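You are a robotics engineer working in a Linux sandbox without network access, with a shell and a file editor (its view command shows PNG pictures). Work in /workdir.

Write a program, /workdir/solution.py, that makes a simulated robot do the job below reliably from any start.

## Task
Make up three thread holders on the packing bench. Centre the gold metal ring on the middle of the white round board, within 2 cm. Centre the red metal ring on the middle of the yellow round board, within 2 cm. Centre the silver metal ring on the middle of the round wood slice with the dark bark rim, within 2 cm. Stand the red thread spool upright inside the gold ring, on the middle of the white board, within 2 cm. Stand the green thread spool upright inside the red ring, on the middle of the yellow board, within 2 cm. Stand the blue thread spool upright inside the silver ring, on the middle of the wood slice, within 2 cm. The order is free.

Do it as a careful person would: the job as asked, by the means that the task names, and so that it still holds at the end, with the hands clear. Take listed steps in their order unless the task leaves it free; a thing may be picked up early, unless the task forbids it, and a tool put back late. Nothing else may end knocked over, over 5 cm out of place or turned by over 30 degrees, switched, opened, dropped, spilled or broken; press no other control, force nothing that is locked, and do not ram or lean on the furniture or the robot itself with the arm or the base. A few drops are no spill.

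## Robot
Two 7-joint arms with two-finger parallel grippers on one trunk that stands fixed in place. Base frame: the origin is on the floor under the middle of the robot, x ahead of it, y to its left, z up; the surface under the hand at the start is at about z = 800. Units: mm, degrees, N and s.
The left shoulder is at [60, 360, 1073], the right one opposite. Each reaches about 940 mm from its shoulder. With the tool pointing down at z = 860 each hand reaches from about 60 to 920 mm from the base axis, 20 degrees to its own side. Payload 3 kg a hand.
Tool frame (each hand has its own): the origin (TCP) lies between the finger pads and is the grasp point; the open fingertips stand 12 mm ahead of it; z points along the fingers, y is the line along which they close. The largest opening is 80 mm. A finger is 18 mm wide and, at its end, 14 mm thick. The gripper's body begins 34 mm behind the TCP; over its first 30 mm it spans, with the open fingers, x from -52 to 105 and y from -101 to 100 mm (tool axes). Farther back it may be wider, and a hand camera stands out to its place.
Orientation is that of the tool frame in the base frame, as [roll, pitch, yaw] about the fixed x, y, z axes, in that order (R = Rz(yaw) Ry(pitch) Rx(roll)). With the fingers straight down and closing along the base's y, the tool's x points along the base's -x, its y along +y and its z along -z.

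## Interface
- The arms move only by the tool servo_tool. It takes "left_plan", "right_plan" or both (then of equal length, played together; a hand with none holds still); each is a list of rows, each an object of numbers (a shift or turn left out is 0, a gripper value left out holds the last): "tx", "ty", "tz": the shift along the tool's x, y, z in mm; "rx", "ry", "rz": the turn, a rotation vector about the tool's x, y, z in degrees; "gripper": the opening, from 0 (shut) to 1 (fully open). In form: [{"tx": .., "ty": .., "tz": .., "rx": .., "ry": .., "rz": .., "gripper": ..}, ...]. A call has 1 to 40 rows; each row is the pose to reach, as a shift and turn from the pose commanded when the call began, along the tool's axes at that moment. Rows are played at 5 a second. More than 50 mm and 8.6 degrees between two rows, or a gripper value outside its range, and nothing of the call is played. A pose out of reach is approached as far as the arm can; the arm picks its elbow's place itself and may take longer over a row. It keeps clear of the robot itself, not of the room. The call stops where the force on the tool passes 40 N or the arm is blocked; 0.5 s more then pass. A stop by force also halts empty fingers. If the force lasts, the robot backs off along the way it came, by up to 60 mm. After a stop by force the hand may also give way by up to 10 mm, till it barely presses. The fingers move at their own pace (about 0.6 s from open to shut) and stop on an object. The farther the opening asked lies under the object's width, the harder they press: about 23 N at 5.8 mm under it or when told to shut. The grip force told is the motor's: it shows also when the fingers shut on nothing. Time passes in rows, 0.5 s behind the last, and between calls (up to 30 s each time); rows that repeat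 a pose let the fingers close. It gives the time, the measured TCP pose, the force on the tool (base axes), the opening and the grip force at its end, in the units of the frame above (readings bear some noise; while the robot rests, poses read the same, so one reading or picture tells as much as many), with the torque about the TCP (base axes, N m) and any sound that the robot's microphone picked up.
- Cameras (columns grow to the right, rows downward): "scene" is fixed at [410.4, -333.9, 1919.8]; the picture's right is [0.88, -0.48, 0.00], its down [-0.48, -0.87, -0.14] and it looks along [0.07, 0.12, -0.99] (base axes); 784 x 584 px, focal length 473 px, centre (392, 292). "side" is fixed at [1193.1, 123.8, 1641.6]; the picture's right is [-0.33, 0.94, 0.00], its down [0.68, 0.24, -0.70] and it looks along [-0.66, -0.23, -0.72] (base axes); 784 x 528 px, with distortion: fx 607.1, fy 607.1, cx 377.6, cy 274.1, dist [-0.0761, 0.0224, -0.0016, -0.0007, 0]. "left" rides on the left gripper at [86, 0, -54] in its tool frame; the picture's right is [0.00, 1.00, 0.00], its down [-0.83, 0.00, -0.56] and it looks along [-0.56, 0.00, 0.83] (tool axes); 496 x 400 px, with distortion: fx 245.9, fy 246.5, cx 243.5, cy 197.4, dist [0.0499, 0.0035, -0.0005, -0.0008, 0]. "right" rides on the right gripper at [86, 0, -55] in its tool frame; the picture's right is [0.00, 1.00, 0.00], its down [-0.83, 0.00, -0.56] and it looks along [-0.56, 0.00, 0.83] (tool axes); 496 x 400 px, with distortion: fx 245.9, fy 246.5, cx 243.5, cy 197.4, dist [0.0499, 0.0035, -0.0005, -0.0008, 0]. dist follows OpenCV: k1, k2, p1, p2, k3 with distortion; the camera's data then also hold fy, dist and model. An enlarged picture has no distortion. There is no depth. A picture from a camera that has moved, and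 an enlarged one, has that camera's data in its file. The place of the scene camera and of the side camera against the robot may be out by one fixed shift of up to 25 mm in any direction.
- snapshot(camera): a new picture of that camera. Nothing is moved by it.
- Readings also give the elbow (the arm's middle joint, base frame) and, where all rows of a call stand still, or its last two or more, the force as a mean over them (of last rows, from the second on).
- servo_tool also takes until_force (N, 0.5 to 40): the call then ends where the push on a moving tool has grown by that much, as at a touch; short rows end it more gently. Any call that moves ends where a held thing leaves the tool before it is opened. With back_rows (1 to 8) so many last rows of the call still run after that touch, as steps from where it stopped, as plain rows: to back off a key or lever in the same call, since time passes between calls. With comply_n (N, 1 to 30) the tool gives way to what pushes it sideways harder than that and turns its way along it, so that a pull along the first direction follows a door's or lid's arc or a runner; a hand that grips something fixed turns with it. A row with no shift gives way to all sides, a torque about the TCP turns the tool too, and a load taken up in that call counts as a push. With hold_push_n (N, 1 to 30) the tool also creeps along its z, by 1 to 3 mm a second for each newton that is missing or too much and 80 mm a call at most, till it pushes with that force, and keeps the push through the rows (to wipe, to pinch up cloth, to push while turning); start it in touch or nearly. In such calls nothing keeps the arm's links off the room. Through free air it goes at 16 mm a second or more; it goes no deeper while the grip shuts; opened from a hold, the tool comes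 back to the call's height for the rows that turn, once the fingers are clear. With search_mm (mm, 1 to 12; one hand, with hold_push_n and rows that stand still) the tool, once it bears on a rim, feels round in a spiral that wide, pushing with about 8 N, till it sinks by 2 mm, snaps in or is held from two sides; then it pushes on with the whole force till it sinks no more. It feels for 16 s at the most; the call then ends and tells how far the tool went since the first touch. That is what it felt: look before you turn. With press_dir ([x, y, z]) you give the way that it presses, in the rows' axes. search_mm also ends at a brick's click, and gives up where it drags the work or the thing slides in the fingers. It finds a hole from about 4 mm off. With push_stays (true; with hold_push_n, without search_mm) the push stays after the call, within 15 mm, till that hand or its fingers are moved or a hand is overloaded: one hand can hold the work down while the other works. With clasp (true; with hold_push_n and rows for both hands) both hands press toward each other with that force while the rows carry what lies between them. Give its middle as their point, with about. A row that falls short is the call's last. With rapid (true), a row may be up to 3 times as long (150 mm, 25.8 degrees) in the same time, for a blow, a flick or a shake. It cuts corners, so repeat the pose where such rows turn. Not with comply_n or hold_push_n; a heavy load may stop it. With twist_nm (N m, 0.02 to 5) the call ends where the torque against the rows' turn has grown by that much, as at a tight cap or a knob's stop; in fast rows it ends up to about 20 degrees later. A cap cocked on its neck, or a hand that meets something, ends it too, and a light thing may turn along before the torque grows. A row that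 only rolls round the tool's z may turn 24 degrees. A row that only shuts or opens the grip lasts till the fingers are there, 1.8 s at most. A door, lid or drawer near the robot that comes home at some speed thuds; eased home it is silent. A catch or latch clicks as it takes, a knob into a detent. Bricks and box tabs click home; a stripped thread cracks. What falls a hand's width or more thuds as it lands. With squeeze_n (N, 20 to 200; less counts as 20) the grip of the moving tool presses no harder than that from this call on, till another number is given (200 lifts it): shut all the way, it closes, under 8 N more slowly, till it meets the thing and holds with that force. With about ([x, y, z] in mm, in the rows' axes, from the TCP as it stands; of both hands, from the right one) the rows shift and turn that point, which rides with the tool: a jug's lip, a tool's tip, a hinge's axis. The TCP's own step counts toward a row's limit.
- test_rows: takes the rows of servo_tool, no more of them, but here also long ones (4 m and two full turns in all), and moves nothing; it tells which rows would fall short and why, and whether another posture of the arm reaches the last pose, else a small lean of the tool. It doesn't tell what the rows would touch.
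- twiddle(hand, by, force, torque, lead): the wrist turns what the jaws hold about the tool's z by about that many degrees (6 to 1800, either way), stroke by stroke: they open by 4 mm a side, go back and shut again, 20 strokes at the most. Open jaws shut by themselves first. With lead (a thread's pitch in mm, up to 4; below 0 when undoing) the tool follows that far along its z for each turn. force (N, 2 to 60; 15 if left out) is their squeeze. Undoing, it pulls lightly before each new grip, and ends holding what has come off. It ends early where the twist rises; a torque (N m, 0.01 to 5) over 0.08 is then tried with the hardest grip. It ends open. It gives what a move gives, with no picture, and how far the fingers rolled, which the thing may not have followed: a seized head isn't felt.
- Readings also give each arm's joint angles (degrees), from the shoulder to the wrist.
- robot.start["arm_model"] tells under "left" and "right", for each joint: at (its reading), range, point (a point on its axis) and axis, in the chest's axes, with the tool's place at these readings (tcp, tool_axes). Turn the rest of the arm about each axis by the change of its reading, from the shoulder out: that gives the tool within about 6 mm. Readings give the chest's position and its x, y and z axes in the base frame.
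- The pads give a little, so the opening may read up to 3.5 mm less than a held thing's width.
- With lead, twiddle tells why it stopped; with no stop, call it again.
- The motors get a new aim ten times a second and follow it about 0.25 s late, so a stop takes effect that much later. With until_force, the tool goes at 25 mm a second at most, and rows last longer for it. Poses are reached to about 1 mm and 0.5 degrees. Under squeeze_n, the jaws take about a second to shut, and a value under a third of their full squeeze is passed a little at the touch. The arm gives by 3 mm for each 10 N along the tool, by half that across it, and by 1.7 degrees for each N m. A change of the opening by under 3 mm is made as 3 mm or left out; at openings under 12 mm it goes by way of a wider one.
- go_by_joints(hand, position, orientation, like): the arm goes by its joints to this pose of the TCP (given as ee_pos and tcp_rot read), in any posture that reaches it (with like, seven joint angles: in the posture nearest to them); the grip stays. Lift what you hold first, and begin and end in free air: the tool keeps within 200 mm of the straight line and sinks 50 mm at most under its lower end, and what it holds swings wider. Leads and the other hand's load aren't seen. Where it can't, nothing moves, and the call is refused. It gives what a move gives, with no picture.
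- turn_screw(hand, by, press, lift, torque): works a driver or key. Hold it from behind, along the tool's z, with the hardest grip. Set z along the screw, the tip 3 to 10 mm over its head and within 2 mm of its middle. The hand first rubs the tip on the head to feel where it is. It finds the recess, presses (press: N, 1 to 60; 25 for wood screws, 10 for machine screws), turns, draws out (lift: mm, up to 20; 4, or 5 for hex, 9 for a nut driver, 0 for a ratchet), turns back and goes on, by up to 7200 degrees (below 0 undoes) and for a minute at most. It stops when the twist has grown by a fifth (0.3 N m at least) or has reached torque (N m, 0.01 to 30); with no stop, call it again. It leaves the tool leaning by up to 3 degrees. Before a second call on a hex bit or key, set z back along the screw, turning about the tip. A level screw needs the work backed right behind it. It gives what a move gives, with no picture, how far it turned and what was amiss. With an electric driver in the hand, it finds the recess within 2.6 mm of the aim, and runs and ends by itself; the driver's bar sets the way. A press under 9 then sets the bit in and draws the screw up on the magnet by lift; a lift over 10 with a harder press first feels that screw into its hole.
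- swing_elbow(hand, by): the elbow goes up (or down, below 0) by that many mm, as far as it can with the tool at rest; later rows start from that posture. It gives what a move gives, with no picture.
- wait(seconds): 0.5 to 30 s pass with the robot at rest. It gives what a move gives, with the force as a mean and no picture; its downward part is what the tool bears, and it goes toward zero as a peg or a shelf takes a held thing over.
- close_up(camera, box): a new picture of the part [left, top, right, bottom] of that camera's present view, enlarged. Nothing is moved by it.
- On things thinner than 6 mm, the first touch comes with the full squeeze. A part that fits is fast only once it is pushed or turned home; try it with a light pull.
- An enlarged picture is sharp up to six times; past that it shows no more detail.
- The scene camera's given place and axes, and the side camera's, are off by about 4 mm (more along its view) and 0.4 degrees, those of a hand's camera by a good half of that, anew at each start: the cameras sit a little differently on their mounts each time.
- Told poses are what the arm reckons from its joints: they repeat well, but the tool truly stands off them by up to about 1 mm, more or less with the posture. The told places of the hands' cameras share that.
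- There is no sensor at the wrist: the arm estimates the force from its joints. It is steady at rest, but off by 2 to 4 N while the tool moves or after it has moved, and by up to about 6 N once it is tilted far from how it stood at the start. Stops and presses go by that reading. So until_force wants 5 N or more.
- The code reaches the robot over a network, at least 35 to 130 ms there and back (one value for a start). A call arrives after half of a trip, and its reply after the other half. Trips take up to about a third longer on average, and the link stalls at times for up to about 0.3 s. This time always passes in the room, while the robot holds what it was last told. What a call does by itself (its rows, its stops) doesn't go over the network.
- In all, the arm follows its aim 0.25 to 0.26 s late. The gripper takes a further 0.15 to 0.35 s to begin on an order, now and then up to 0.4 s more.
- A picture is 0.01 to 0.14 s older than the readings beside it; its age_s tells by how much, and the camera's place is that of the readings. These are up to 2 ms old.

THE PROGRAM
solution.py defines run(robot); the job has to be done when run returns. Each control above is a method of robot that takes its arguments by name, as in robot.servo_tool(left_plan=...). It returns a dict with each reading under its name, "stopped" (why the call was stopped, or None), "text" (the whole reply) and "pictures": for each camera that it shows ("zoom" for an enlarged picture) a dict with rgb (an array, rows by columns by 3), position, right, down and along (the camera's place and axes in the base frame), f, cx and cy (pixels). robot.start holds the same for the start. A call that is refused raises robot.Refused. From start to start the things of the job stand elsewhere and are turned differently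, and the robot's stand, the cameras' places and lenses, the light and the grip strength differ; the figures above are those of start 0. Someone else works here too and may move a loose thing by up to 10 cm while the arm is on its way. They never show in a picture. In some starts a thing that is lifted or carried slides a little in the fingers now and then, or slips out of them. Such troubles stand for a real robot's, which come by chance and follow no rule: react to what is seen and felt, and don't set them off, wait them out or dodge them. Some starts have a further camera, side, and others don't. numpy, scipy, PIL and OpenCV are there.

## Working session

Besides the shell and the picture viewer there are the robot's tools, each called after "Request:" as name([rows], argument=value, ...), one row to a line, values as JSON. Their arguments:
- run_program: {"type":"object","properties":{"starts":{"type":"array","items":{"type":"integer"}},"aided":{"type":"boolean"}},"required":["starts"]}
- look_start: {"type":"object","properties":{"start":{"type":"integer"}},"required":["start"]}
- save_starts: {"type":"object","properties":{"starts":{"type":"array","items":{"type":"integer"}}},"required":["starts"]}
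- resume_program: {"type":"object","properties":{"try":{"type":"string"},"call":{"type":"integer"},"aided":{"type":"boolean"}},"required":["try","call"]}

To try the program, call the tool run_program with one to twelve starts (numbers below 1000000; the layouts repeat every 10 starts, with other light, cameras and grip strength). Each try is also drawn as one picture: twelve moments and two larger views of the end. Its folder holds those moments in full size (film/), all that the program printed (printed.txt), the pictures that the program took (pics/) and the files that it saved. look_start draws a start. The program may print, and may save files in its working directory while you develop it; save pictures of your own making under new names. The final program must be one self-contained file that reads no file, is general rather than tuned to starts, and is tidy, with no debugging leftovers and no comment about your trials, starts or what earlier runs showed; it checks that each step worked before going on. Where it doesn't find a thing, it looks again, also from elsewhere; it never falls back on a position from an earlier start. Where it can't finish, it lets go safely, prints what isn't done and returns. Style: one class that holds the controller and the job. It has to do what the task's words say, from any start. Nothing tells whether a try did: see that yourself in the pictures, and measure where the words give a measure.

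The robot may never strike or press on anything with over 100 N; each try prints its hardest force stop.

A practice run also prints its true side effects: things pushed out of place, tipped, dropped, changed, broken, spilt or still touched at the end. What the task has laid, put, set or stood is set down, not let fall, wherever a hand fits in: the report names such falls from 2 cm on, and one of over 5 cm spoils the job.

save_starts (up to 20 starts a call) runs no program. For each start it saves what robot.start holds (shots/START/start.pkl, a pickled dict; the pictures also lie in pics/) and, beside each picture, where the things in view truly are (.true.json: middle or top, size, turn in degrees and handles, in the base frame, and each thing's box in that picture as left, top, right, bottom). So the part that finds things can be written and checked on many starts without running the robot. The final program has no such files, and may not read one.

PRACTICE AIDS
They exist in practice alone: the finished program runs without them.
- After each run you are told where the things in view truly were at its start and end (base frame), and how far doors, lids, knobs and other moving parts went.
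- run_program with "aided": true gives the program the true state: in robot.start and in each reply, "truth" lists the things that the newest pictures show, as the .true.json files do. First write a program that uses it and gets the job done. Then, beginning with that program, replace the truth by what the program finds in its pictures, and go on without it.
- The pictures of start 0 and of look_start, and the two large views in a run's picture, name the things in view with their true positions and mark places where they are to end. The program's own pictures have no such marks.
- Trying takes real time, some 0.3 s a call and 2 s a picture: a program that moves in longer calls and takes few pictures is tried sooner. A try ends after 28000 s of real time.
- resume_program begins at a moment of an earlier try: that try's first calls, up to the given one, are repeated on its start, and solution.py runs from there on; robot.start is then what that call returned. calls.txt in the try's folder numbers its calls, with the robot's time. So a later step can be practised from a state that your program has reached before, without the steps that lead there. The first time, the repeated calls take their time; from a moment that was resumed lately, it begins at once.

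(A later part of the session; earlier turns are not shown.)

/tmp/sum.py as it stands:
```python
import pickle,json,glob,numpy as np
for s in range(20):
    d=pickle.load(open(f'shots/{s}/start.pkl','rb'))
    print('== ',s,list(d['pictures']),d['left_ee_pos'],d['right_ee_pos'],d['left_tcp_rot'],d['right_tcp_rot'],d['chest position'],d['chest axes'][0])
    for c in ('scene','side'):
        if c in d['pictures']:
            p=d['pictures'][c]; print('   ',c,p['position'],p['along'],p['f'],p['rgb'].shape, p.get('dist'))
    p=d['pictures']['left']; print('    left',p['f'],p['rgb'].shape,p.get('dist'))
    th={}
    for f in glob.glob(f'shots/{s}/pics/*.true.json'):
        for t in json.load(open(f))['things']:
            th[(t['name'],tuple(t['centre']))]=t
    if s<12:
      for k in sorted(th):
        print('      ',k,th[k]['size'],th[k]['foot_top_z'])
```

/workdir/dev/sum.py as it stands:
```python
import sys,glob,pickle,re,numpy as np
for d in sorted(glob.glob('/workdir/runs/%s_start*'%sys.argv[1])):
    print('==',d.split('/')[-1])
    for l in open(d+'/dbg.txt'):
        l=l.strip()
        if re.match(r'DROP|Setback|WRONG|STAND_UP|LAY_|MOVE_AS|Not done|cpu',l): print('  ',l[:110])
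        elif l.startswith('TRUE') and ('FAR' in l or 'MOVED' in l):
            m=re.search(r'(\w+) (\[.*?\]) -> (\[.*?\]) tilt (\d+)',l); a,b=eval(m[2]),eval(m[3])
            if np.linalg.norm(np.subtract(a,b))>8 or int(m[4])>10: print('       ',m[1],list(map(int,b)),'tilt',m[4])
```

Request:
run_program(starts=[40,41,42,43,44,45,46,47], aided=true)

```text
start 40: the program ran to its end; ended at 411 s after 275 calls; force stops 0; side effects: none; picture: runs/012_start40/film.png
truly, at the start (base frame, mm): wire coil middle [626.0, -199.0, 808.0], turned -113.0 degrees; round board middle [594.0, 6.0, 804.0], turned 172.0 degrees; wire coil middle [641.0, 267.0, 808.0], turned 169.0 degrees; round board middle [704.0, 153.0, 804.0], turned 89.0 degrees; wire coil middle [548.0, -622.0, 808.0], turned 71.0 degrees; wood slice middle [594.0, -317.0, 806.0], turned 88.0 degrees; thread spool middle [708.0, 31.0, 821.0], turned -134.0 degrees; thread spool middle [591.0, 373.0, 821.0], turned 69.0 degrees; thread spool middle [701.0, -41.0, 821.0], turned 109.0 degrees; ink pad middle [810.0, -340.0, 807.0], turned 90.0 degrees; rubber stamp middle [810.0, -235.0, 835.0], turned -90.0 degrees; wooden plaque middle [810.0, -450.0, 806.0], turned -90.0 degrees; wooden plaque middle [810.0, -550.0, 806.0], turned -90.0 degrees; acrylic bottle middle [920.0, -345.0, 849.0], turned -90.0 degrees; acrylic bottle middle [920.0, -400.0, 849.0], turned -90.0 degrees; rubber stamp middle [895.0, -235.0, 835.0], turned -90.0 degrees
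truly, at the end (base frame, mm): wire coil middle [594.0, 8.0, 816.0], turned -100.0 degrees; round board middle [594.0, 6.0, 804.0], turned 172.0 degrees; wire coil middle [707.0, 153.0, 816.0], turned 168.0 degrees; round board middle [704.0, 153.0, 804.0], turned 89.0 degrees; wire coil middle [595.0, -316.0, 820.0], turned 71.0 degrees; wood slice middle [594.0, -317.0, 806.0], turned 88.0 degrees; thread spool middle [592.0, 9.0, 829.0], turned -104.0 degrees; thread spool middle [707.0, 154.0, 829.0], turned 73.0 degrees; thread spool middle [594.0, -316.0, 833.0], turned 108.0 degrees; thread spool middle [690.0, 390.0, 821.0], turned 90.0 degrees; paint pot middle [810.0, 510.0, 818.0], turned 90.0 degrees
cpu 38 real 694

start 41: the program ran to its end; ended at 325 s after 237 calls; force stops 0; side effects: thread spool tipped; thread spool was dropped, not set down; picture: runs/012_start41/film.png
truly, at the start (base frame, mm): wire coil middle [676.0, -191.0, 808.0], turned 0.0 degrees; round board middle [695.0, -70.0, 804.0], turned -5.0 degrees; wire coil middle [646.0, 252.0, 808.0], turned -57.0 degrees; round board middle [618.0, 110.0, 804.0], turned -31.0 degrees; wire coil middle [711.0, -568.0, 808.0], turned -68.0 degrees; wood slice middle [570.0, -299.0, 806.0], turned -18.0 degrees; thread spool middle [746.0, 121.0, 821.0], turned 126.0 degrees; thread spool middle [574.0, 357.0, 821.0], turned 19.0 degrees; thread spool middle [700.0, -351.0, 821.0], turned -72.0 degrees; leather tag middle [820.0, 165.0, 802.0], turned -90.0 degrees; leather tag middle [820.0, 100.0, 802.0], turned -90.0 degrees; thread spool middle [690.0, 390.0, 821.0], turned 90.0 degrees; badge front middle [810.0, 290.0, 803.0], turned 90.0 degrees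; rubber stamp middle [810.0, -235.0, 835.0], turned -90.0 degrees; ink pad middle [810.0, -340.0, 807.0], turned 90.0 degrees; badge back middle [810.0, 360.0, 803.0], turned 90.0 degrees
truly, at the end (base frame, mm): wire coil middle [698.0, -78.0, 816.0], turned 0.0 degrees; round board middle [699.0, -79.0, 804.0], turned -3.0 degrees; wire coil middle [616.0, 108.0, 816.0], turned -56.0 degrees; round board middle [618.0, 110.0, 804.0], turned -31.0 degrees; wire coil middle [570.0, -298.0, 820.0], turned -67.0 degrees; wood slice middle [570.0, -299.0, 806.0], turned -18.0 degrees; thread spool middle [600.0, -13.0, 821.0], turned 115.0 degrees; thread spool middle [615.0, 109.0, 829.0], turned 19.0 degrees; thread spool middle [617.0, -371.0, 814.0], turned 27.0 degrees; flat kit box middle [840.0, -90.0, 815.0], turned -90.0 degrees; rubber stamp middle [810.0, -235.0, 835.0], turned -90.0 degrees; leather tag middle [820.0, 100.0, 802.0], turned -90.0 degrees; leather tag middle [820.0, 165.0, 802.0], turned -90.0 degrees; rubber stamp middle [895.0, -235.0, 835.0], turned -90.0 degrees; ink pad middle [810.0, -340.0, 807.0], turned 90.0 degrees; badge front middle [810.0, 290.0, 803.0], turned 90.0 degrees
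Not done: red spool, blue spool
cpu 34 real 545

start 42: the program ran to its end; ended at 319 s after 216 calls; force stops 0; side effects: none; picture: runs/012_start42/film.png
truly, at the start (base frame, mm): wire coil middle [620.0, -172.0, 808.0], turned 73.0 degrees; round board middle [591.0, -34.0, 804.0], turned -54.0 degrees; wire coil middle [605.0, 381.0, 808.0], turned 159.0 degrees; round board middle [678.0, 141.0, 804.0], turned 109.0 degrees; wire coil middle [605.0, -465.0, 808.0], turned 168.0 degrees; wood slice middle [646.0, -347.0, 806.0], turned 107.0 degrees; thread spool middle [730.0, -139.0, 821.0], turned -174.0 degrees; thread spool middle [539.0, 287.0, 821.0], turned -160.0 degrees; thread spool middle [543.0, -158.0, 821.0], turned 133.0 degrees; thread spool middle [690.0, 390.0, 821.0], turned 90.0 degrees; leather tag middle [820.0, 165.0, 802.0], turned -90.0 degrees; leather tag middle [820.0, 100.0, 802.0], turned -90.0 degrees; rubber stamp middle [810.0, -235.0, 835.0], turned -90.0 degrees; badge front middle [810.0, 290.0, 803.0], turned 90.0 degrees; ink pad middle [810.0, -340.0, 807.0], turned 90.0 degrees; badge back middle [810.0, 360.0, 803.0], turned 90.0 degrees
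truly, at the end (base frame, mm): wire coil middle [588.0, -34.0, 816.0], turned 76.0 degrees; round board middle [591.0, -34.0, 804.0], turned -54.0 degrees; wire coil middle [679.0, 139.0, 816.0], turned 156.0 degrees; round board middle [678.0, 141.0, 804.0], turned 109.0 degrees; wire coil middle [648.0, -347.0, 820.0], turned 168.0 degrees; wood slice middle [646.0, -347.0, 806.0], turned 107.0 degrees; thread spool middle [588.0, -33.0, 829.0], turned -175.0 degrees; thread spool middle [681.0, 139.0, 829.0], turned -160.0 degrees; thread spool middle [647.0, -346.0, 833.0], turned 133.0 degrees; thread spool middle [690.0, 390.0, 821.0], turned 90.0 degrees; paint pot middle [810.0, 510.0, 818.0], turned 90.0 degrees
cpu 39 real 564

start 43: the program ran to its end; ended at 431 s after 289 calls; force stops 0; side effects: none; picture: runs/012_start43/film.png
truly, at the start (base frame, mm): wire coil middle [640.0, -246.0, 808.0], turned -113.0 degrees; round board middle [625.0, -100.0, 804.0], turned 90.0 degrees; wire coil middle [585.0, 329.0, 808.0], turned 72.0 degrees; round board middle [599.0, 62.0, 804.0], turned -142.0 degrees; wire coil middle [634.0, -643.0, 808.0], turned 169.0 degrees; wood slice middle [594.0, -368.0, 806.0], turned -35.0 degrees; thread spool middle [682.0, 232.0, 821.0], turned 174.0 degrees; thread spool middle [720.0, 138.0, 821.0], turned -147.0 degrees; thread spool middle [539.0, -192.0, 821.0], turned 105.0 degrees; thread spool middle [690.0, 340.0, 821.0], turned 90.0 degrees; badge front middle [810.0, 240.0, 803.0], turned 90.0 degrees; leather tag middle [820.0, 115.0, 802.0], turned -90.0 degrees; badge back middle [810.0, 310.0, 803.0], turned 90.0 degrees; leather tag middle [820.0, 50.0, 802.0],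 turned -90.0 degrees; rubber stamp middle [810.0, -285.0, 835.0], turned -90.0 degrees; badge back middle [810.0, 380.0, 803.0], turned 90.0 degrees
truly, at the end (base frame, mm): wire coil middle [626.0, -100.0, 816.0], turned -113.0 degrees; round board middle [625.0, -100.0, 804.0], turned 90.0 degrees; wire coil middle [600.0, 63.0, 816.0], turned 71.0 degrees; round board middle [600.0, 63.0, 804.0], turned -141.0 degrees; wire coil middle [595.0, -368.0, 820.0], turned 169.0 degrees; wood slice middle [594.0, -368.0, 806.0], turned -35.0 degrees; thread spool middle [624.0, -99.0, 829.0], turned -100.0 degrees; thread spool middle [598.0, 63.0, 829.0], turned -119.0 degrees; thread spool middle [594.0, -369.0, 833.0], turned 73.0 degrees; thread spool middle [690.0, 340.0, 821.0], turned 90.0 degrees; paint pot middle [810.0, 535.0, 818.0], turned 90.0 degrees
cpu 44 real 796

start 44: the program ran to its end; ended at 384 s after 251 calls; force stops 0; side effects: none; picture: runs/012_start44/film.png
truly, at the start (base frame, mm): wire coil middle [683.0, -206.0, 808.0], turned -89.0 degrees; round board middle [582.0, -56.0, 804.0], turned -92.0 degrees; wire coil middle [641.0, 472.0, 808.0], turned 145.0 degrees; round board middle [591.0, 94.0, 804.0], turned -172.0 degrees; wire coil middle [702.0, -579.0, 808.0], turned 19.0 degrees; wood slice middle [563.0, -237.0, 806.0], turned 60.0 degrees; thread spool middle [708.0, -139.0, 821.0], turned 91.0 degrees; thread spool middle [658.0, 341.0, 821.0], turned -100.0 degrees; thread spool middle [714.0, -313.0, 821.0], turned -142.0 degrees; rubber stamp middle [810.0, -235.0, 835.0], turned -90.0 degrees; ink pad middle [810.0, -340.0, 807.0], turned 90.0 degrees; leather tag middle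 [820.0, 100.0, 802.0], turned -90.0 degrees; leather tag middle [820.0, 165.0, 802.0], turned -90.0 degrees; thread spool middle [690.0, 390.0, 821.0], turned 90.0 degrees; wooden plaque middle [810.0, -450.0, 806.0], turned -90.0 degrees; badge front middle [810.0, 290.0, 803.0], turned 90.0 degrees
truly, at the end (base frame, mm): wire coil middle [580.0, -57.0, 816.0], turned -89.0 degrees; round board middle [582.0, -56.0, 804.0], turned -92.0 degrees; wire coil middle [589.0, 95.0, 816.0], turned 145.0 degrees; round board middle [591.0, 94.0, 804.0], turned -172.0 degrees; wire coil middle [565.0, -236.0, 820.0], turned 19.0 degrees; wood slice middle [563.0, -237.0, 806.0], turned 60.0 degrees; thread spool middle [581.0, -55.0, 829.0], turned 91.0 degrees; thread spool middle [591.0, 97.0, 829.0], turned -71.0 degrees; thread spool middle [567.0, -236.0, 833.0], turned -160.0 degrees; thread spool middle [690.0, 390.0, 821.0], turned 90.0 degrees; paint pot middle [810.0, 510.0, 818.0], turned 90.0 degrees; glue stick middle [810.0, -650.0, 844.0], turned -90.0 degrees
cpu 35 real 636

start 45: the program ran to its end; ended at 434 s after 304 calls; force stops 0; side effects: none; picture: runs/012_start45/film.png
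truly, at the start (base frame, mm): wire coil middle [534.0, -122.0, 808.0], turned -123.0 degrees; round board middle [625.0, 0.0, 804.0], turned 90.0 degrees; wire coil middle [610.0, 395.0, 808.0], turned 70.0 degrees; round board middle [577.0, 191.0, 804.0], turned 148.0 degrees; wire coil middle [627.0, -612.0, 808.0], turned 91.0 degrees; wood slice middle [636.0, -490.0, 806.0], turned 68.0 degrees; thread spool middle [726.0, 252.0, 821.0], turned 71.0 degrees; thread spool middle [716.0, 328.0, 821.0], turned 65.0 degrees; thread spool middle [741.0, -209.0, 821.0], turned 41.0 degrees; leather tag middle [820.0, 150.0, 802.0], turned -90.0 degrees; leather tag middle [820.0, 215.0, 802.0], turned -90.0 degrees; thread spool middle [690.0, 440.0, 821.0], turned 90.0 degrees; badge front middle [810.0, 340.0, 803.0], turned 90.0 degrees; badge back middle [810.0, 410.0, 803.0], turned 90.0 degrees; flat kit box middle [840.0, -40.0, 815.0], turned -90.0 degrees; badge back middle [810.0, 480.0, 803.0], turned 90.0 degrees
truly, at the end (base frame, mm): wire coil middle [624.0, -1.0, 816.0], turned -123.0 degrees; round board middle [625.0, 0.0, 804.0], turned 90.0 degrees; wire coil middle [576.0, 191.0, 816.0], turned 70.0 degrees; round board middle [577.0, 191.0, 804.0], turned 148.0 degrees; wire coil middle [636.0, -490.0, 820.0], turned 91.0 degrees; wood slice middle [636.0, -490.0, 806.0], turned 68.0 degrees; thread spool middle [622.0, 0.0, 829.0], turned 73.0 degrees; thread spool middle [575.0, 192.0, 829.0], turned 69.0 degrees; thread spool middle [635.0, -490.0, 833.0], turned 6.0 degrees; thread spool middle [690.0, 440.0, 821.0], turned 90.0 degrees; glue stick middle [810.0, -600.0, 844.0], turned -90.0 degrees; paint pot middle [810.0,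 560.0, 818.0], turned 90.0 degrees
cpu 41 real 720

start 46: the program ran to its end; ended at 352 s after 234 calls; force stops 0; side effects: none; picture: runs/012_start46/film.png
truly, at the start (base frame, mm): wire coil middle [719.0, -132.0, 808.0], turned 72.0 degrees; round board middle [618.0, -8.0, 804.0], turned -87.0 degrees; wire coil middle [573.0, 451.0, 808.0], turned -27.0 degrees; round board middle [669.0, 190.0, 804.0], turned -82.0 degrees; wire coil middle [627.0, -490.0, 808.0], turned 134.0 degrees; wood slice middle [611.0, -244.0, 806.0], turned -8.0 degrees; thread spool middle [532.0, 156.0, 821.0], turned 130.0 degrees; thread spool middle [664.0, 471.0, 821.0], turned 99.0 degrees; thread spool middle [526.0, -109.0, 821.0], turned -47.0 degrees; thread spool middle [690.0, 390.0, 821.0], turned 90.0 degrees; rubber stamp middle [810.0, -235.0, 835.0], turned -90.0 degrees; badge front middle [810.0, 290.0, 803.0], turned 90.0 degrees; leather tag middle [820.0, 165.0, 802.0], turned -90.0 degrees; flat kit box middle [840.0, -90.0, 815.0], turned -90.0 degrees; badge back middle [810.0, 360.0, 803.0], turned 90.0 degrees; leather tag middle [820.0, 100.0, 802.0], turned -90.0 degrees
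truly, at the end (base frame, mm): wire coil middle [618.0, -10.0, 816.0], turned 72.0 degrees; round board middle [618.0, -8.0, 804.0], turned -87.0 degrees; wire coil middle [668.0, 189.0, 816.0], turned -28.0 degrees; round board middle [669.0, 190.0, 804.0], turned -82.0 degrees; wire coil middle [615.0, -245.0, 820.0], turned 134.0 degrees; wood slice middle [611.0, -244.0, 806.0], turned -8.0 degrees; thread spool middle [619.0, -10.0, 829.0], turned 148.0 degrees; thread spool middle [667.0, 189.0, 829.0], turned 100.0 degrees; thread spool middle [617.0, -246.0, 833.0], turned -27.0 degrees; thread spool middle [690.0, 390.0, 821.0], turned 90.0 degrees; paint pot middle [810.0, 510.0, 818.0], turned 90.0 degrees; glue stick middle [810.0, -650.0, 844.0], turned -90.0 degrees
cpu 33 real 627

start 47: the program ran to its end; ended at 333 s after 231 calls; force stops 0; side effects: none; picture: runs/012_start47/film.png
truly, at the start (base frame, mm): wire coil middle [677.0, -249.0, 808.0], turned -118.0 degrees; round board middle [650.0, -73.0, 804.0], turned -90.0 degrees; wire coil middle [568.0, 355.0, 808.0], turned -154.0 degrees; round board middle [576.0, 136.0, 804.0], turned -46.0 degrees; wire coil middle [538.0, -595.0, 808.0], turned 64.0 degrees; wood slice middle [692.0, -488.0, 806.0], turned 21.0 degrees; thread spool middle [716.0, -175.0, 821.0], turned -106.0 degrees; thread spool middle [716.0, 290.0, 821.0], turned -115.0 degrees; thread spool middle [543.0, -158.0, 821.0], turned -28.0 degrees; leather tag middle [820.0, 165.0, 802.0], turned -90.0 degrees; leather tag middle [820.0, 100.0, 802.0], turned -90.0 degrees; badge front middle [810.0, 290.0, 803.0], turned 90.0 degrees; thread spool middle [690.0, 390.0, 821.0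], turned 90.0 degrees; ink pad middle [810.0, -340.0, 807.0], turned 90.0 degrees; badge back middle [810.0, 360.0, 803.0], turned 90.0 degrees; wooden plaque middle [810.0, -450.0, 806.0], turned -90.0 degrees
truly, at the end (base frame, mm): wire coil middle [647.0, -71.0, 816.0], turned -118.0 degrees; round board middle [650.0, -73.0, 804.0], turned -90.0 degrees; wire coil middle [574.0, 137.0, 816.0], turned -154.0 degrees; round board middle [576.0, 136.0, 804.0], turned -46.0 degrees; wire coil middle [694.0, -488.0, 820.0], turned 63.0 degrees; wood slice middle [692.0, -488.0, 806.0], turned 21.0 degrees; thread spool middle [647.0, -71.0, 829.0], turned -108.0 degrees; thread spool middle [573.0, 139.0, 829.0], turned -164.0 degrees; thread spool middle [694.0, -488.0, 833.0], turned -31.0 degrees; thread spool middle [690.0, 390.0, 821.0], turned 90.0 degrees; paint pot middle [810.0, 510.0, 818.0], turned 90.0 degrees; glue stick middle [810.0, -650.0, 844.0], turned -90.0 degrees
cpu 36 real 589
```

```bash
cd /workdir && python3 dev/sum.py 012 | head -150 && wc -l core.py
```

```text
== 012_start40
        coil [682, -175, 808] tilt 0
   Setback: the gold ring has moved
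        coil [708, -164, 808] tilt 0
   DROP red spool at 54 from the middle [648.  11. 882.]
        spool [687, 11, 814] tilt 90
   Setback: the red spool slipped out of the fingers
   DROP green spool at 69 from the middle [705. 222. 882.]
        spool [703, 242, 821] tilt 0
   Setback: the green spool slipped out of the fingers
   DROP blue spool at 42 from the middle [ 595. -274.  890.]
        spool [591, -237, 814] tilt 90
   Setback: the blue spool slipped out of the fingers
   STAND_UP red spool
   LAY_IN_THE_OPEN red spool
   STAND_UP red spool
   STAND_UP blue spool
   cpu 38 real 694
== 012_start41
        coil [688, -173, 808] tilt 0
   Setback: the gold ring slipped out of the fingers
   Setback: the gold ring slipped out of the fingers
   DROP red spool at 56 from the middle [695. -23. 883.]
        spool [686, 14, 814] tilt 90
   Setback: the red spool slipped out of the fingers
   DROP green spool at 68 from the middle [615. 178. 882.]
        spool [613, 184, 821] tilt 0
   Setback: the green spool slipped out of the fingers
   DROP blue spool at 53 from the middle [ 606. -336.  886.]
        spool [618, -371, 814] tilt 90
   Setback: the blue spool slipped out of the fingers
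   STAND_UP red spool
   Setback: the left hand fell short of its aim
   Setback: the left hand fell short of its aim
   Setback: the left hand fell short of its aim
   Setback: the left hand fell short of its aim
   Setback: the left hand fell short of its aim
   Setback: the left hand fell short of its aim
   Setback: the left hand fell short of its aim
   Setback: the left hand fell short of its aim
   Setback: the left hand fell short of its aim
   Setback: the left hand fell short of its aim
   Setback: the left hand fell short of its aim
   Setback: the left hand fell short of its aim
   Setback: the left hand fell short of its aim
   Setback: the left hand fell short of its aim
   Setback: the left hand fell short of its aim
   Setback: the left hand fell short of its aim
   Setback: the left hand fell short of its aim
   Setback: the left hand fell short of its aim
   Setback: the left hand fell short of its aim
   Setback: the left hand fell short of its aim
   Setback: the left hand fell short of its aim
   Setback: the left hand fell short of its aim
   Setback: the left hand fell short of its aim
   Setback: the left hand fell short of its aim
   Setback: the left hand fell short of its aim
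   Not done: red spool, blue spool
   cpu 34 real 545
== 012_start42
        coil [628, -165, 808] tilt 0
   Setback: the gold ring slipped out of the fingers
   DROP red spool at 77 from the middle [643. -88. 876.]
        spool [648, -93, 821] tilt 0
   Setback: the red spool slipped out of the fingers
   DROP green spool at 38 from the middle [655. 170. 882.]
        spool [644, 181, 829] tilt 0
   Setback: the green spool slipped out of the fingers
   DROP blue spool at 67 from the middle [ 599. -299.  886.]
        spool [593, -294, 821] tilt 0
   Setback: the blue spool slipped out of the fingers
   cpu 39 real 564
== 012_start43
   DROP red spool at 54 from the middle [661. -59. 882.]
        spool [695, -19, 814] tilt 90
   Setback: the red spool slipped out of the fingers
   DROP green spool at 14 from the middle [611.  71. 882.]
        spool [599, 61, 822] tilt 90
   Setback: the green spool slipped out of the fingers
   DROP blue spool at 27 from the middle [ 595. -341.  886.]
        spool [583, -281, 814] tilt 90
   Setback: the blue spool slipped out of the fingers
   STAND_UP red spool
   LAY_IN_THE_OPEN red spool
   STAND_UP red spool
   STAND_UP green spool
   LAY_IN_THE_OPEN green spool
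   STAND_UP green spool
   STAND_UP blue spool
   cpu 44 real 796
== 012_start44
   DROP red spool at 53 from the middle [619. -94. 882.]
        spool [620, -98, 829] tilt 0
   Setback: the red spool slipped out of the fingers
   DROP green spool at 26 from the middle [610. 115. 882.]
        spool [635, 156, 819] tilt 103
   Setback: the green spool slipped out of the fingers
   DROP blue spool at 40 from the middle [ 603. -235.  886.]
        spool [645, -228, 814] tilt 90
   Setback: the blue spool slipped out of the fingers
   STAND_UP green spool
   LAY_IN_THE_OPEN green spool
        spool [650, 195, 814] tilt 90
   STAND_UP green spool
   STAND_UP blue spool
   cpu 35 real 636
== 012_start45
        coil [565, -170, 808] tilt 0
   Setback: the gold ring has moved
        coil [588, -206, 808] tilt 0
        coil [621, -167, 808] tilt 0
   Setback: the gold ring slipped out of the fingers
   DROP red spool at 27 from the middle [625.  27. 882.]
        spool [622, 74, 819] tilt 104
   Setback: the red spool slipped out of the fingers
   DROP green spool at 38 from the middle [604. 219. 883.]
        spool [613, 228, 829] tilt 0
   Setback: the green spool slipped out of the fingers
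   DROP blue spool at 27 from the middle [ 656. -469.  886.]
        spool [678, -439, 820] tilt 108
   Setback: the blue spool slipped out of the fingers
   STAND_UP red spool
   LAY_IN_THE_OPEN red spool
        spool [710, 127, 814] tilt 90
   STAND_UP red spool
   STAND_UP blue spool
   LAY_IN_THE_OPEN blue spool
        spool [635, -364, 814] tilt 90
   STAND_UP blue spool
   cpu 41 real 720
== 012_start46
   DROP red spool at 65 from the middle [620.  55. 883.]
        spool [625, 98, 814] tilt 90
   Setback: the red spool slipped out of the fingers
   DROP green spool at 81 from the middle [611. 244. 875.]
        spool [602, 260, 821] tilt 0
   Setback: the green spool slipped out of the fingers
   DROP blue spool at 77 from the middle [ 615. -169.  880.]
        spool [612, -155, 821] tilt 0
   Setback: the blue spool slipped out of the fingers
   STAND_UP red spool
   LAY_IN_THE_OPEN red spool
   STAND_UP red spool
   cpu 33 real 627
== 012_start47
   DROP red spool at 74 from the middle [ 701. -127.  875.]
        spool [706, -141, 821] tilt 0
   Setback: the red spool slipped out of the fingers
        spool [659, 335, 821] tilt 0
   Setback: the green spool is not where it was
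1059 core.py
```

```bash
cd /workdir && sed -n 1,420p core.py
```

```text
"""Make up three thread holders: a ring centred on each board and a spool upright inside each ring.

The hand cameras find the things by sliding sketches of their known shapes over colour maps, and
chart how high everything else on the bench may be. The job is a loop that takes the next thing
that is out of place, moves it, and looks again, until a fresh survey shows all six in place.

Lengths are in mm and angles in degrees, in the base frame. A hand's pose is [x, y, z, yaw, pitch]:
with both angles 0 the fingers point down and the camera is on the robot's side, and a positive
pitch raises the camera.
"""
from collections import Counter, namedtuple
from contextlib import suppress
from itertools import product
from types import SimpleNamespace

import cv2
import numpy as np
from scipy import ndimage, sparse
from scipy.sparse.csgraph import dijkstra
from scipy.spatial.transform import Rotation

Shape = namedtuple("Shape", "kind colour radius height")
Place = namedtuple("Place", "centre axis score")
Grasp = namedtuple("Grasp", "pose width highest")

# Taller things come first: they are found first, and then masked out where they hide the flatter ones.
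THINGS = {
    "red spool": Shape("spool", "red", 14.8, 42.0),
    "green spool": Shape("spool", "green", 14.8, 42.0),
    "blue spool": Shape("spool", "blue", 14.8, 42.0),
    "yellow spool": Shape("spool", "yellow", 14.8, 42.0),
    "gold ring": Shape("ring", "yellow", 31.7, 16.0),
    "red ring": Shape("ring", "red", 31.7, 16.0),
    "silver ring": Shape("ring", "grey", 31.7, 16.0),
    "white board": Shape("board", "white", 60.0, 8.0),
    "yellow board": Shape("board", "yellow", 60.0, 8.0),
    "wood slice": Shape("board", "bark", 45.0, 12.0),
}
BOARD_OF = {"gold ring": "white board", "red ring": "yellow board", "silver ring": "wood slice",
            "red spool": "white board", "green spool": "yellow board", "blue spool": "wood slice"}
RING_OF = {"red spool": "gold ring", "green spool": "red ring", "blue spool": "silver ring"}
RING_BORE = 26.7

BENCH_Z = 800.0
TRAVEL_Z = 925.0
SURVEY_Z = 1080.0
SHOULDERS = {"left": np.array([60.0, 360.0]), "right": np.array([60.0, -360.0])}
PARKED = {"left": np.array([450.0, 520.0, SURVEY_Z, 0, 0]), "right": np.array([450.0, -520.0, SURVEY_Z, 0, 0])}
REACH = 785.0
# Each survey: the hands' x and yaw, and the y of the left and the right hand at each station.
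SURVEYS = ((540, 0, ((60, -580), (270, -340), (480, -100))),
           (640, 0, ((600, 0), (380, -220), (160, -460), (-20, -700))),
           (620, 50, ((100, -560), (320, -320), (540, -80))))

GRIP_ABOVE_CENTRE = {"ring": 8.0, "spool": 16.0}
# More than a held thing can sink in the fingers, yet so little that it lands upright if it drops.
CLEARANCE = 21.0
# The hand's pitch before and after the quarter turn that stands a lying spool up.
SWINGS = ((-30, 60), (48, -42))
MOST_YAW = 115.0
TOUCH_N = 6.0
TOLERANCE = 13.0
TRIES, SETBACKS = 14, 30
SURE, LIKELY = 0.62, 0.45

CELL = 5.0
GRID = np.stack(np.meshgrid(np.arange(340, 1001, CELL), np.arange(-920, 921, CELL), indexing="ij"), axis=-1)
LEVELS = BENCH_Z + np.arange(0, 121, 6.0)
UP = np.array([0.0, 0.0, 1.0])
CIRCLE = np.array([[np.cos(a), np.sin(a)] for a in np.linspace(0, 2 * np.pi, 24, endpoint=False)])


class Setback(Exception):
    """A step did not go as planned; the job looks again and goes on from what it sees."""


# Geometry

def heading(yaw):
    return np.array([np.cos(np.radians(yaw)), np.sin(np.radians(yaw)), 0.0])


def yaw_of(vector):
    return np.degrees(np.arctan2(vector[1], vector[0]))


def direction(yaw, tilt):
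    return np.sin(np.radians(tilt)) * heading(yaw) + np.cos(np.radians(tilt)) * UP


def wrapped(angle):
    return (angle + 180) % 360 - 180


def apart(a, b):
    """The level distance between points."""
    return np.linalg.norm(np.asarray(a)[..., :2] - np.asarray(b)[..., :2], axis=-1)


def rotation_of(pose):
    return Rotation.from_euler("ZY", [pose[3], pose[4] + 180], degrees=True)


def at_height(pose, z):
    return np.r_[pose[:2], z, pose[3:]]


def line(start, end, step, rows=1):
    """Poses from start to end, at most step apart and within the arm's turn per row."""
    change = end - start
    rows = max(rows, np.linalg.norm(change[:3]) / step, np.linalg.norm(change[3:]) / 7.5)
    return np.linspace(start, end, int(np.ceil(rows)) + 1)[1:]


def cylinder(centre, axis, radius, low, high):
    """Points on both rims of a cylinder."""
    side = np.cross(axis, [1.0, 0, 0] if abs(axis[0]) < 0.8 else UP)
    side /= np.linalg.norm(side)
    rim = centre + radius * CIRCLE @ np.array([side, np.cross(axis, side)])
    return np.vstack([rim + low * axis, rim + high * axis])


def outline(name, place, margin=0.0):
    half = THINGS[name].height / 2 + margin
    return cylinder(place.centre, place.axis, THINGS[name].radius + margin, -half, half)


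def rest_height(shape, axis):
    """How high a thing's centre is over its lowest point."""
    return shape.height / 2 * abs(axis[2]) + shape.radius * np.linalg.norm(axis[:2])


def is_upright(place):
    return abs(place.axis[2]) > 0.97


def block(xs, ys, zs, spacing=7.0):
    """Points that fill a box."""
    spans = [np.linspace(low, high, int(np.ceil(abs(high - low) / spacing)) + 1) for low, high in (xs, ys, zs)]
    return np.stack(np.meshgrid(*spans), axis=-1).reshape(-1, 3)


def opening_for(width):
    return min(width + 20, 80.0)


def finger_points(opening, side):
    """One finger in the tool frame: its pad, and the link that slants back to the gripper's body."""
    inner = opening / 2
    return [block((-9, 9), (side * inner, side * (inner + 14)), (-10, 12)),
            np.vstack([block((-10, 10), (side * (inner + out), side * (inner + out + 13)), (z, z))
                       for out, z in ((3, -10), (7, -20), (12, -30), (14, -40))])]


def hand_points(opening):
    """The hand in the tool frame: fingers, body, the block opposite the camera, camera and wrist."""
    return np.vstack(finger_points(opening, 1) + finger_points(opening, -1) + [
        block((-22, 22), (-101, 101), (-34, -34)), block((-24, 24), (-101, 101), (-120, -60), 16),
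        block((-52, -28), (-17, 17), (-88, -52), 10), block((30, 80), (-6, 6), (-80, -80)),
        block((78, 98), (-16, 16), (-54, -54)), block((90, 111), (-16, 16), (-72, -72)),
        block((-46, 46), (-46, 46), (-220, -115), 23)])


# Pictures

def ramp(values, zero, one):
    return np.clip((values - zero) / (one - zero), 0, 1).astype(np.float32)


def colour_maps(rgb):
    """Rate each pixel from 0 to 1 for each colour, judged against the bench's own tan."""
    logs = np.log(cv2.GaussianBlur(rgb.astype(np.float32), (0, 0), 0.7) + 10)
    light = logs[..., :2].mean(axis=2)
    red, blue = logs[..., 0] - logs[..., 1], logs[..., 2] - logs[..., 1]
    counts, reds, blues = np.histogram2d(red[::2, ::2].ravel(), blue[::2, ::2].ravel(), 40,
                                         [[0.02, 0.42], [-0.55, -0.15]])
    i, j = np.unravel_index(ndimage.gaussian_filter(counts, 1).argmax(), counts.shape)
    tan = np.hypot(red - reds[i:i + 2].mean(), blue - blues[j:j + 2].mean()) < 0.05
    if tan.any():
        light, red, blue = (plane - np.median(plane[tan]) for plane in (light, red, blue))
    off_tan = cv2.GaussianBlur(np.hypot(red, blue), (0, 0), 0.8)
    pale = (2 * blue - red) / 0.75
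    grey = ramp(pale, 0.25, 0.6) * ramp(pale, 1.8, 1.4) * ramp(np.abs(2 * red + blue), 0.45, 0.25)
    shade = cv2.morphologyEx(light, cv2.MORPH_BLACKHAT, np.ones((31, 31), np.uint8))
    return {
        "bare": ramp(off_tan, 0.09, 0.05) * ramp(light, -1.0, -0.7),
        "bark": ramp(shade, 0.3, 0.7) * ramp(off_tan, 0.5, 0.35) * (1 - grey),
        "grey": grey,
        "white": grey * ramp(light, -0.6, -0.3),
        "yellow": ramp(blue, -0.2, -0.5) * ramp(red, -0.3, -0.15) * ramp(red, 0.65, 0.45),
        "red": ramp(red + 0.1 * blue, 0.3, 0.55),
        "green": ramp(red, -0.18, -0.38) * ramp(blue, 0.25, 0.05),
        "blue": ramp(blue, 0.38, 0.55) * ramp(red, -0.05, -0.2),
    }


def make_view(picture, correction):
    """An undistorted picture as colour maps, with its projection and a mask of the pixels that count."""
    lens = np.array([[picture["f"], 0, picture["cx"]],
                     [0, picture.get("fy", picture["f"]), picture["cy"]], [0, 0, 1]])
    dist = np.asarray(picture.get("dist", np.zeros(5)), float)
    rgb = np.ascontiguousarray(picture["rgb"])
    seen = cv2.undistort(np.ones(rgb.shape[:2], np.float32), lens, dist) > 0.99
    return SimpleNamespace(position=picture["position"] + correction, focal=picture["f"],
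                           matrix=lens @ np.array([picture["right"], picture["down"], picture["along"]]),
                           seen=seen.astype(np.float32), maps=colour_maps(cv2.undistort(rgb, lens, dist)))


def to_pixels(view, points):
    rays = (points - view.position) @ view.matrix.T
    return rays[..., :2] / np.maximum(rays[..., 2:], 1.0)


def to_level(view, pixel, z):
    """The point at height z that a pixel shows."""
    ray = np.linalg.solve(view.matrix, [pixel[0], pixel[1], 1.0])
    return view.position + ray * (z - view.position[2]) / min(ray[2], -0.05)


def paint(canvas, pixels, value):
    """Fill the convex hull of the pixels."""
    hull = cv2.convexHull(np.round(np.clip(pixels, -2000, 2000) * 8).astype(np.int32))
    cv2.fillConvexPoly(canvas, hull, value, cv2.LINE_8, 3)
    return canvas


def sketch(view, shape, centre, axis):
    """How a thing would look there: its patch's corner and a (colour, part, surround) for each part."""
    radius, half = shape.radius, shape.height / 2
    axis = axis if axis @ (view.position - centre) > 0 else -axis
    depth = view.matrix[2] @ (centre - view.position)
    if depth < 1.5 * radius:
        return None
    band = int(max(3, round((10 if radius > 50 else 4) * view.focal / depth)))
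    pixels = to_pixels(view, cylinder(centre, axis, radius, -half, half))
    corner = np.floor(pixels.min(axis=0)).astype(int) - band
    size = np.ceil(pixels.max(axis=0)).astype(int) + band + 1 - corner
    if size.max() > 450 or (corner + size < 0).any() or (corner > view.seen.shape[::-1]).any():
        return None

    def solid(r, low, high):
        rims = to_pixels(view, cylinder(centre, axis, r, low, high))
        return paint(np.zeros(size[::-1], np.uint8), rims - corner, 1) > 0

    def around(mask):
        disc = cv2.getStructuringElement(cv2.MORPH_ELLIPSE, (2 * band + 1, 2 * band + 1))
        return (cv2.dilate(mask.astype(np.uint8), disc) > 0) & ~mask

    if shape.kind == "spool":
        near = solid(radius, half - 3, half)
        thread = solid(radius - 2, 3 - half, half - 3) & ~near
        flanges = near | (solid(radius, -half, 3 - half) & ~thread)
        if thread.sum() < 0.3 * near.sum():
            return None
        return corner, [(shape.colour, thread, around(thread)), ("white", flanges, around(flanges) & thread)]
    if shape.kind == "ring":
        half -= 1
        body, mouth = solid(radius, -half, half), solid(RING_BORE, half, half)
        wall = body & ~(mouth & solid(RING_BORE, -half, -half))
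        # A silver ring's inner wall mirrors what it lies on.
        return corner, [(shape.colour, body & ~mouth if shape.colour == "grey" else wall, around(wall))]
    body = solid(radius, -half, half)
    if shape.colour == "bark":
        face = solid(radius - 2.5, half, half)
        rim = face & ~solid(radius - 8, half, half)
        return corner, [("bark", body & ~face, around(body) | rim), ("bare", rim, None)]
    return corner, [(shape.colour, body & ~solid(radius - 12, half, half), around(body))]


def match(view, shape, centre, axis, reach, least_share=0.6):
    """Slide a thing's sketch up to reach pixels over the view: the best Place, or None if out of sight."""
    drawn = sketch(view, shape, centre, axis)
    if drawn is None:
        return None
    corner, parts = drawn
    height, width = parts[0][1].shape
    shift = np.array([[1, 0, reach - corner[0]], [0, 1, reach - corner[1]]], float)

    def window(plane):
        return cv2.warpAffine(plane, shift, (width + 2 * reach, height + 2 * reach), flags=cv2.INTER_NEAREST)

    def mean_and_share(plane, mask):
        mask = mask.astype(np.float32)
        count = cv2.matchTemplate(seen, mask, cv2.TM_CCORR)
        return cv2.matchTemplate(plane, mask, cv2.TM_CCORR) / np.maximum(count, 1), count / max(mask.sum(), 1)

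    seen = window(view.seen)
    score, in_sight = 1.0, True
    for colour, part, surround in parts:
        plane = window(view.maps[colour]) * seen
        inside, share = mean_and_share(plane, part)
        outside = 0 if surround is None else mean_and_share(plane, surround)[0]
        score = score * np.clip(inside - outside, 0, 1) ** (1 / len(parts))
        in_sight = in_sight & (share > least_share)
    if not in_sight[reach, reach]:
        return None
    row, column = np.unravel_index((score * in_sight).argmax(), score.shape)
    if score[row, column] * in_sight[row, column] == 0:
        return Place(centre, axis, 0.0)
    pixel = to_pixels(view, centre) + [column - reach, row - reach]
    return Place(to_level(view, pixel, centre[2]), axis, float(score[row, column]))


def best_of(places):
    return max(filter(None, places), key=lambda place: place.score, default=None)


def tipped_axes(shape):
    """The directions of a thing's axis to try when it does not stand level."""
    if shape.kind == "ring":
        return [direction(yaw, 18) for yaw in range(0, 360, 60)]
    return [direction(yaw, 90) for yaw in range(0, 180, 20)] + [direction(yaw, 55) for yaw in range(0, 360, 45)]


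# The chart of the bench: grids of heights

def cell_of(points):
    index = np.round((np.asarray(points)[..., :2] - GRID[0, 0]) / CELL).astype(int)
    index = np.clip(index, 0, np.array(GRID.shape[:2]) - 1)
    return index[..., 0], index[..., 1]


def footprint(points):
    return paint(np.zeros(GRID.shape[:2], np.uint8), (points[:, :2] - GRID[0, 0])[:, ::-1] / CELL, 1) > 0


def widen(heights, radius):
    cells = 2 * int(round(radius / CELL)) + 1
    return cv2.dilate(heights, cv2.getStructuringElement(cv2.MORPH_ELLIPSE, (cells, cells)))


def highest_possible(view):
    """For each cell, the lowest level at which the view sees past it to bare bench."""
    bare = cv2.medianBlur(view.maps["bare"], 3) * view.seen
    heights = np.full(GRID.shape[:2], LEVELS[-1], np.float32)
    for z in LEVELS[LEVELS < view.position[2] - 30][::-1]:
        pixels = to_pixels(view, np.dstack([GRID, np.full(GRID.shape[:2], z)])).astype(np.float32)
        heights[cv2.remap(bare, np.clip(pixels, -9, 9999), None, cv2.INTER_LINEAR) > 0.5] = z
    return heights


def near_edge(heights):
    """The x at which the bench begins: the start of the longest run of mostly bare rows."""
    runs = ndimage.label((heights == BENCH_Z)[:, np.abs(GRID[0, :, 1]) < 750].mean(axis=1) > 0.55)[0]
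    return GRID[np.argmax(runs == np.bincount(runs, runs > 0).argmax()), 0, 0]


def overlaps(heights, points, pose):
    """How far each of the tool's points lies under the charted heights at this pose."""
    placed = pose[:3] + rotation_of(pose).apply(points)
    return heights[cell_of(placed)] - placed[:, 2]


def cheapest_route(costs, start, end):
    """The cheapest way between two points over a grid of costs, as a smooth list of points."""
    index = np.arange(costs.size).reshape(costs.shape)
    edges = [(index[:-1], index[1:], 1), (index[:, :-1], index[:, 1:], 1),
             (index[:-1, :-1], index[1:, 1:], 2 ** 0.5), (index[:-1, 1:], index[1:, :-1], 2 ** 0.5)]
    tails, heads = (np.concatenate([edge[k].ravel() for edge in edges]) for k in (0, 1))
    lengths = np.concatenate([np.full(edge[0].size, edge[2]) for edge in edges])
    weights = lengths * (costs.flat[tails] + costs.flat[heads])
    graph = sparse.csr_matrix((weights, (tails, heads)), shape=(costs.size, costs.size))
    onward = dijkstra(graph, directed=False, indices=index[cell_of(end)], return_predecessors=True)[1]
    cells = [index[cell_of(start)]]
    while onward[cells[-1]] >= 0:
        cells.append(onward[cells[-1]])
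    route = np.vstack([[start[:2]] * 3, GRID.reshape(-1, 2)[cells][1:-1], [end[:2]] * 3])
    return ndimage.uniform_filter1d(route, 5, axis=0, mode="nearest")


class ThreadHolderJob:
    """The controller of both arms, what it knows of the bench, and the job."""

    def __init__(self, robot):
        self.robot = robot
        self.reading = dict(robot.start)
        self.places = {}
        self.last_known = {}
        self.camera_errors = {}
        self.clutter = np.full(GRID.shape[:2], LEVELS[-1], np.float32)
        self.from_edge = np.zeros(GRID.shape[:2])
        self.held = None

    # Moving

    def measured(self, hand):
        return (np.array(self.reading[f"{hand}_ee_pos"]),
                Rotation.from_euler("xyz", self.reading[f"{hand}_tcp_rot"], degrees=True))

    def pose(self, hand):
        position, rotation = self.measured(hand)
        x_axis, y_axis, z_axis = rotation.as_matrix().T
        return np.r_[position, yaw_of([y_axis[1], -y_axis[0]]), np.degrees(np.arctan2(x_axis[2], -z_axis[2]))]

    def opening(self, hand):
        return self.reading[f"{hand}_grip_width"]

    def rows(self, hand, path, opening=None):
        position, rotation = self.measured(hand)
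        rows = []
        for pose in path:
            turn = (rotation.inv() * rotation_of(pose)).as_rotvec(degrees=True)
            values = np.r_[rotation.inv().apply(pose[:3] - position), turn]
            rows.append(dict(zip(("tx", "ty", "tz", "rx", "ry", "rz"), map(float, values))))
            if opening is not None:
                rows[-1]["gripper"] = min(opening / 80, 1.0)
        return rows

    def play(self, paths, opening=None, **options):
        """Play equally long paths of one or both hands. True if something stopped them."""
        for first in range(0, max(map(len, paths.values())), 40):
            plans = {f"{hand}_plan": self.rows(hand, path[first:first + 40], opening)
                     for hand, path in paths.items()}
            self.reading.update(self.robot.servo_tool(**plans, **options))
            self.check_grip(paths)
            if self.reading["stopped"]:
                return True
        return False

    def follow(self, paths, opening=None):
```

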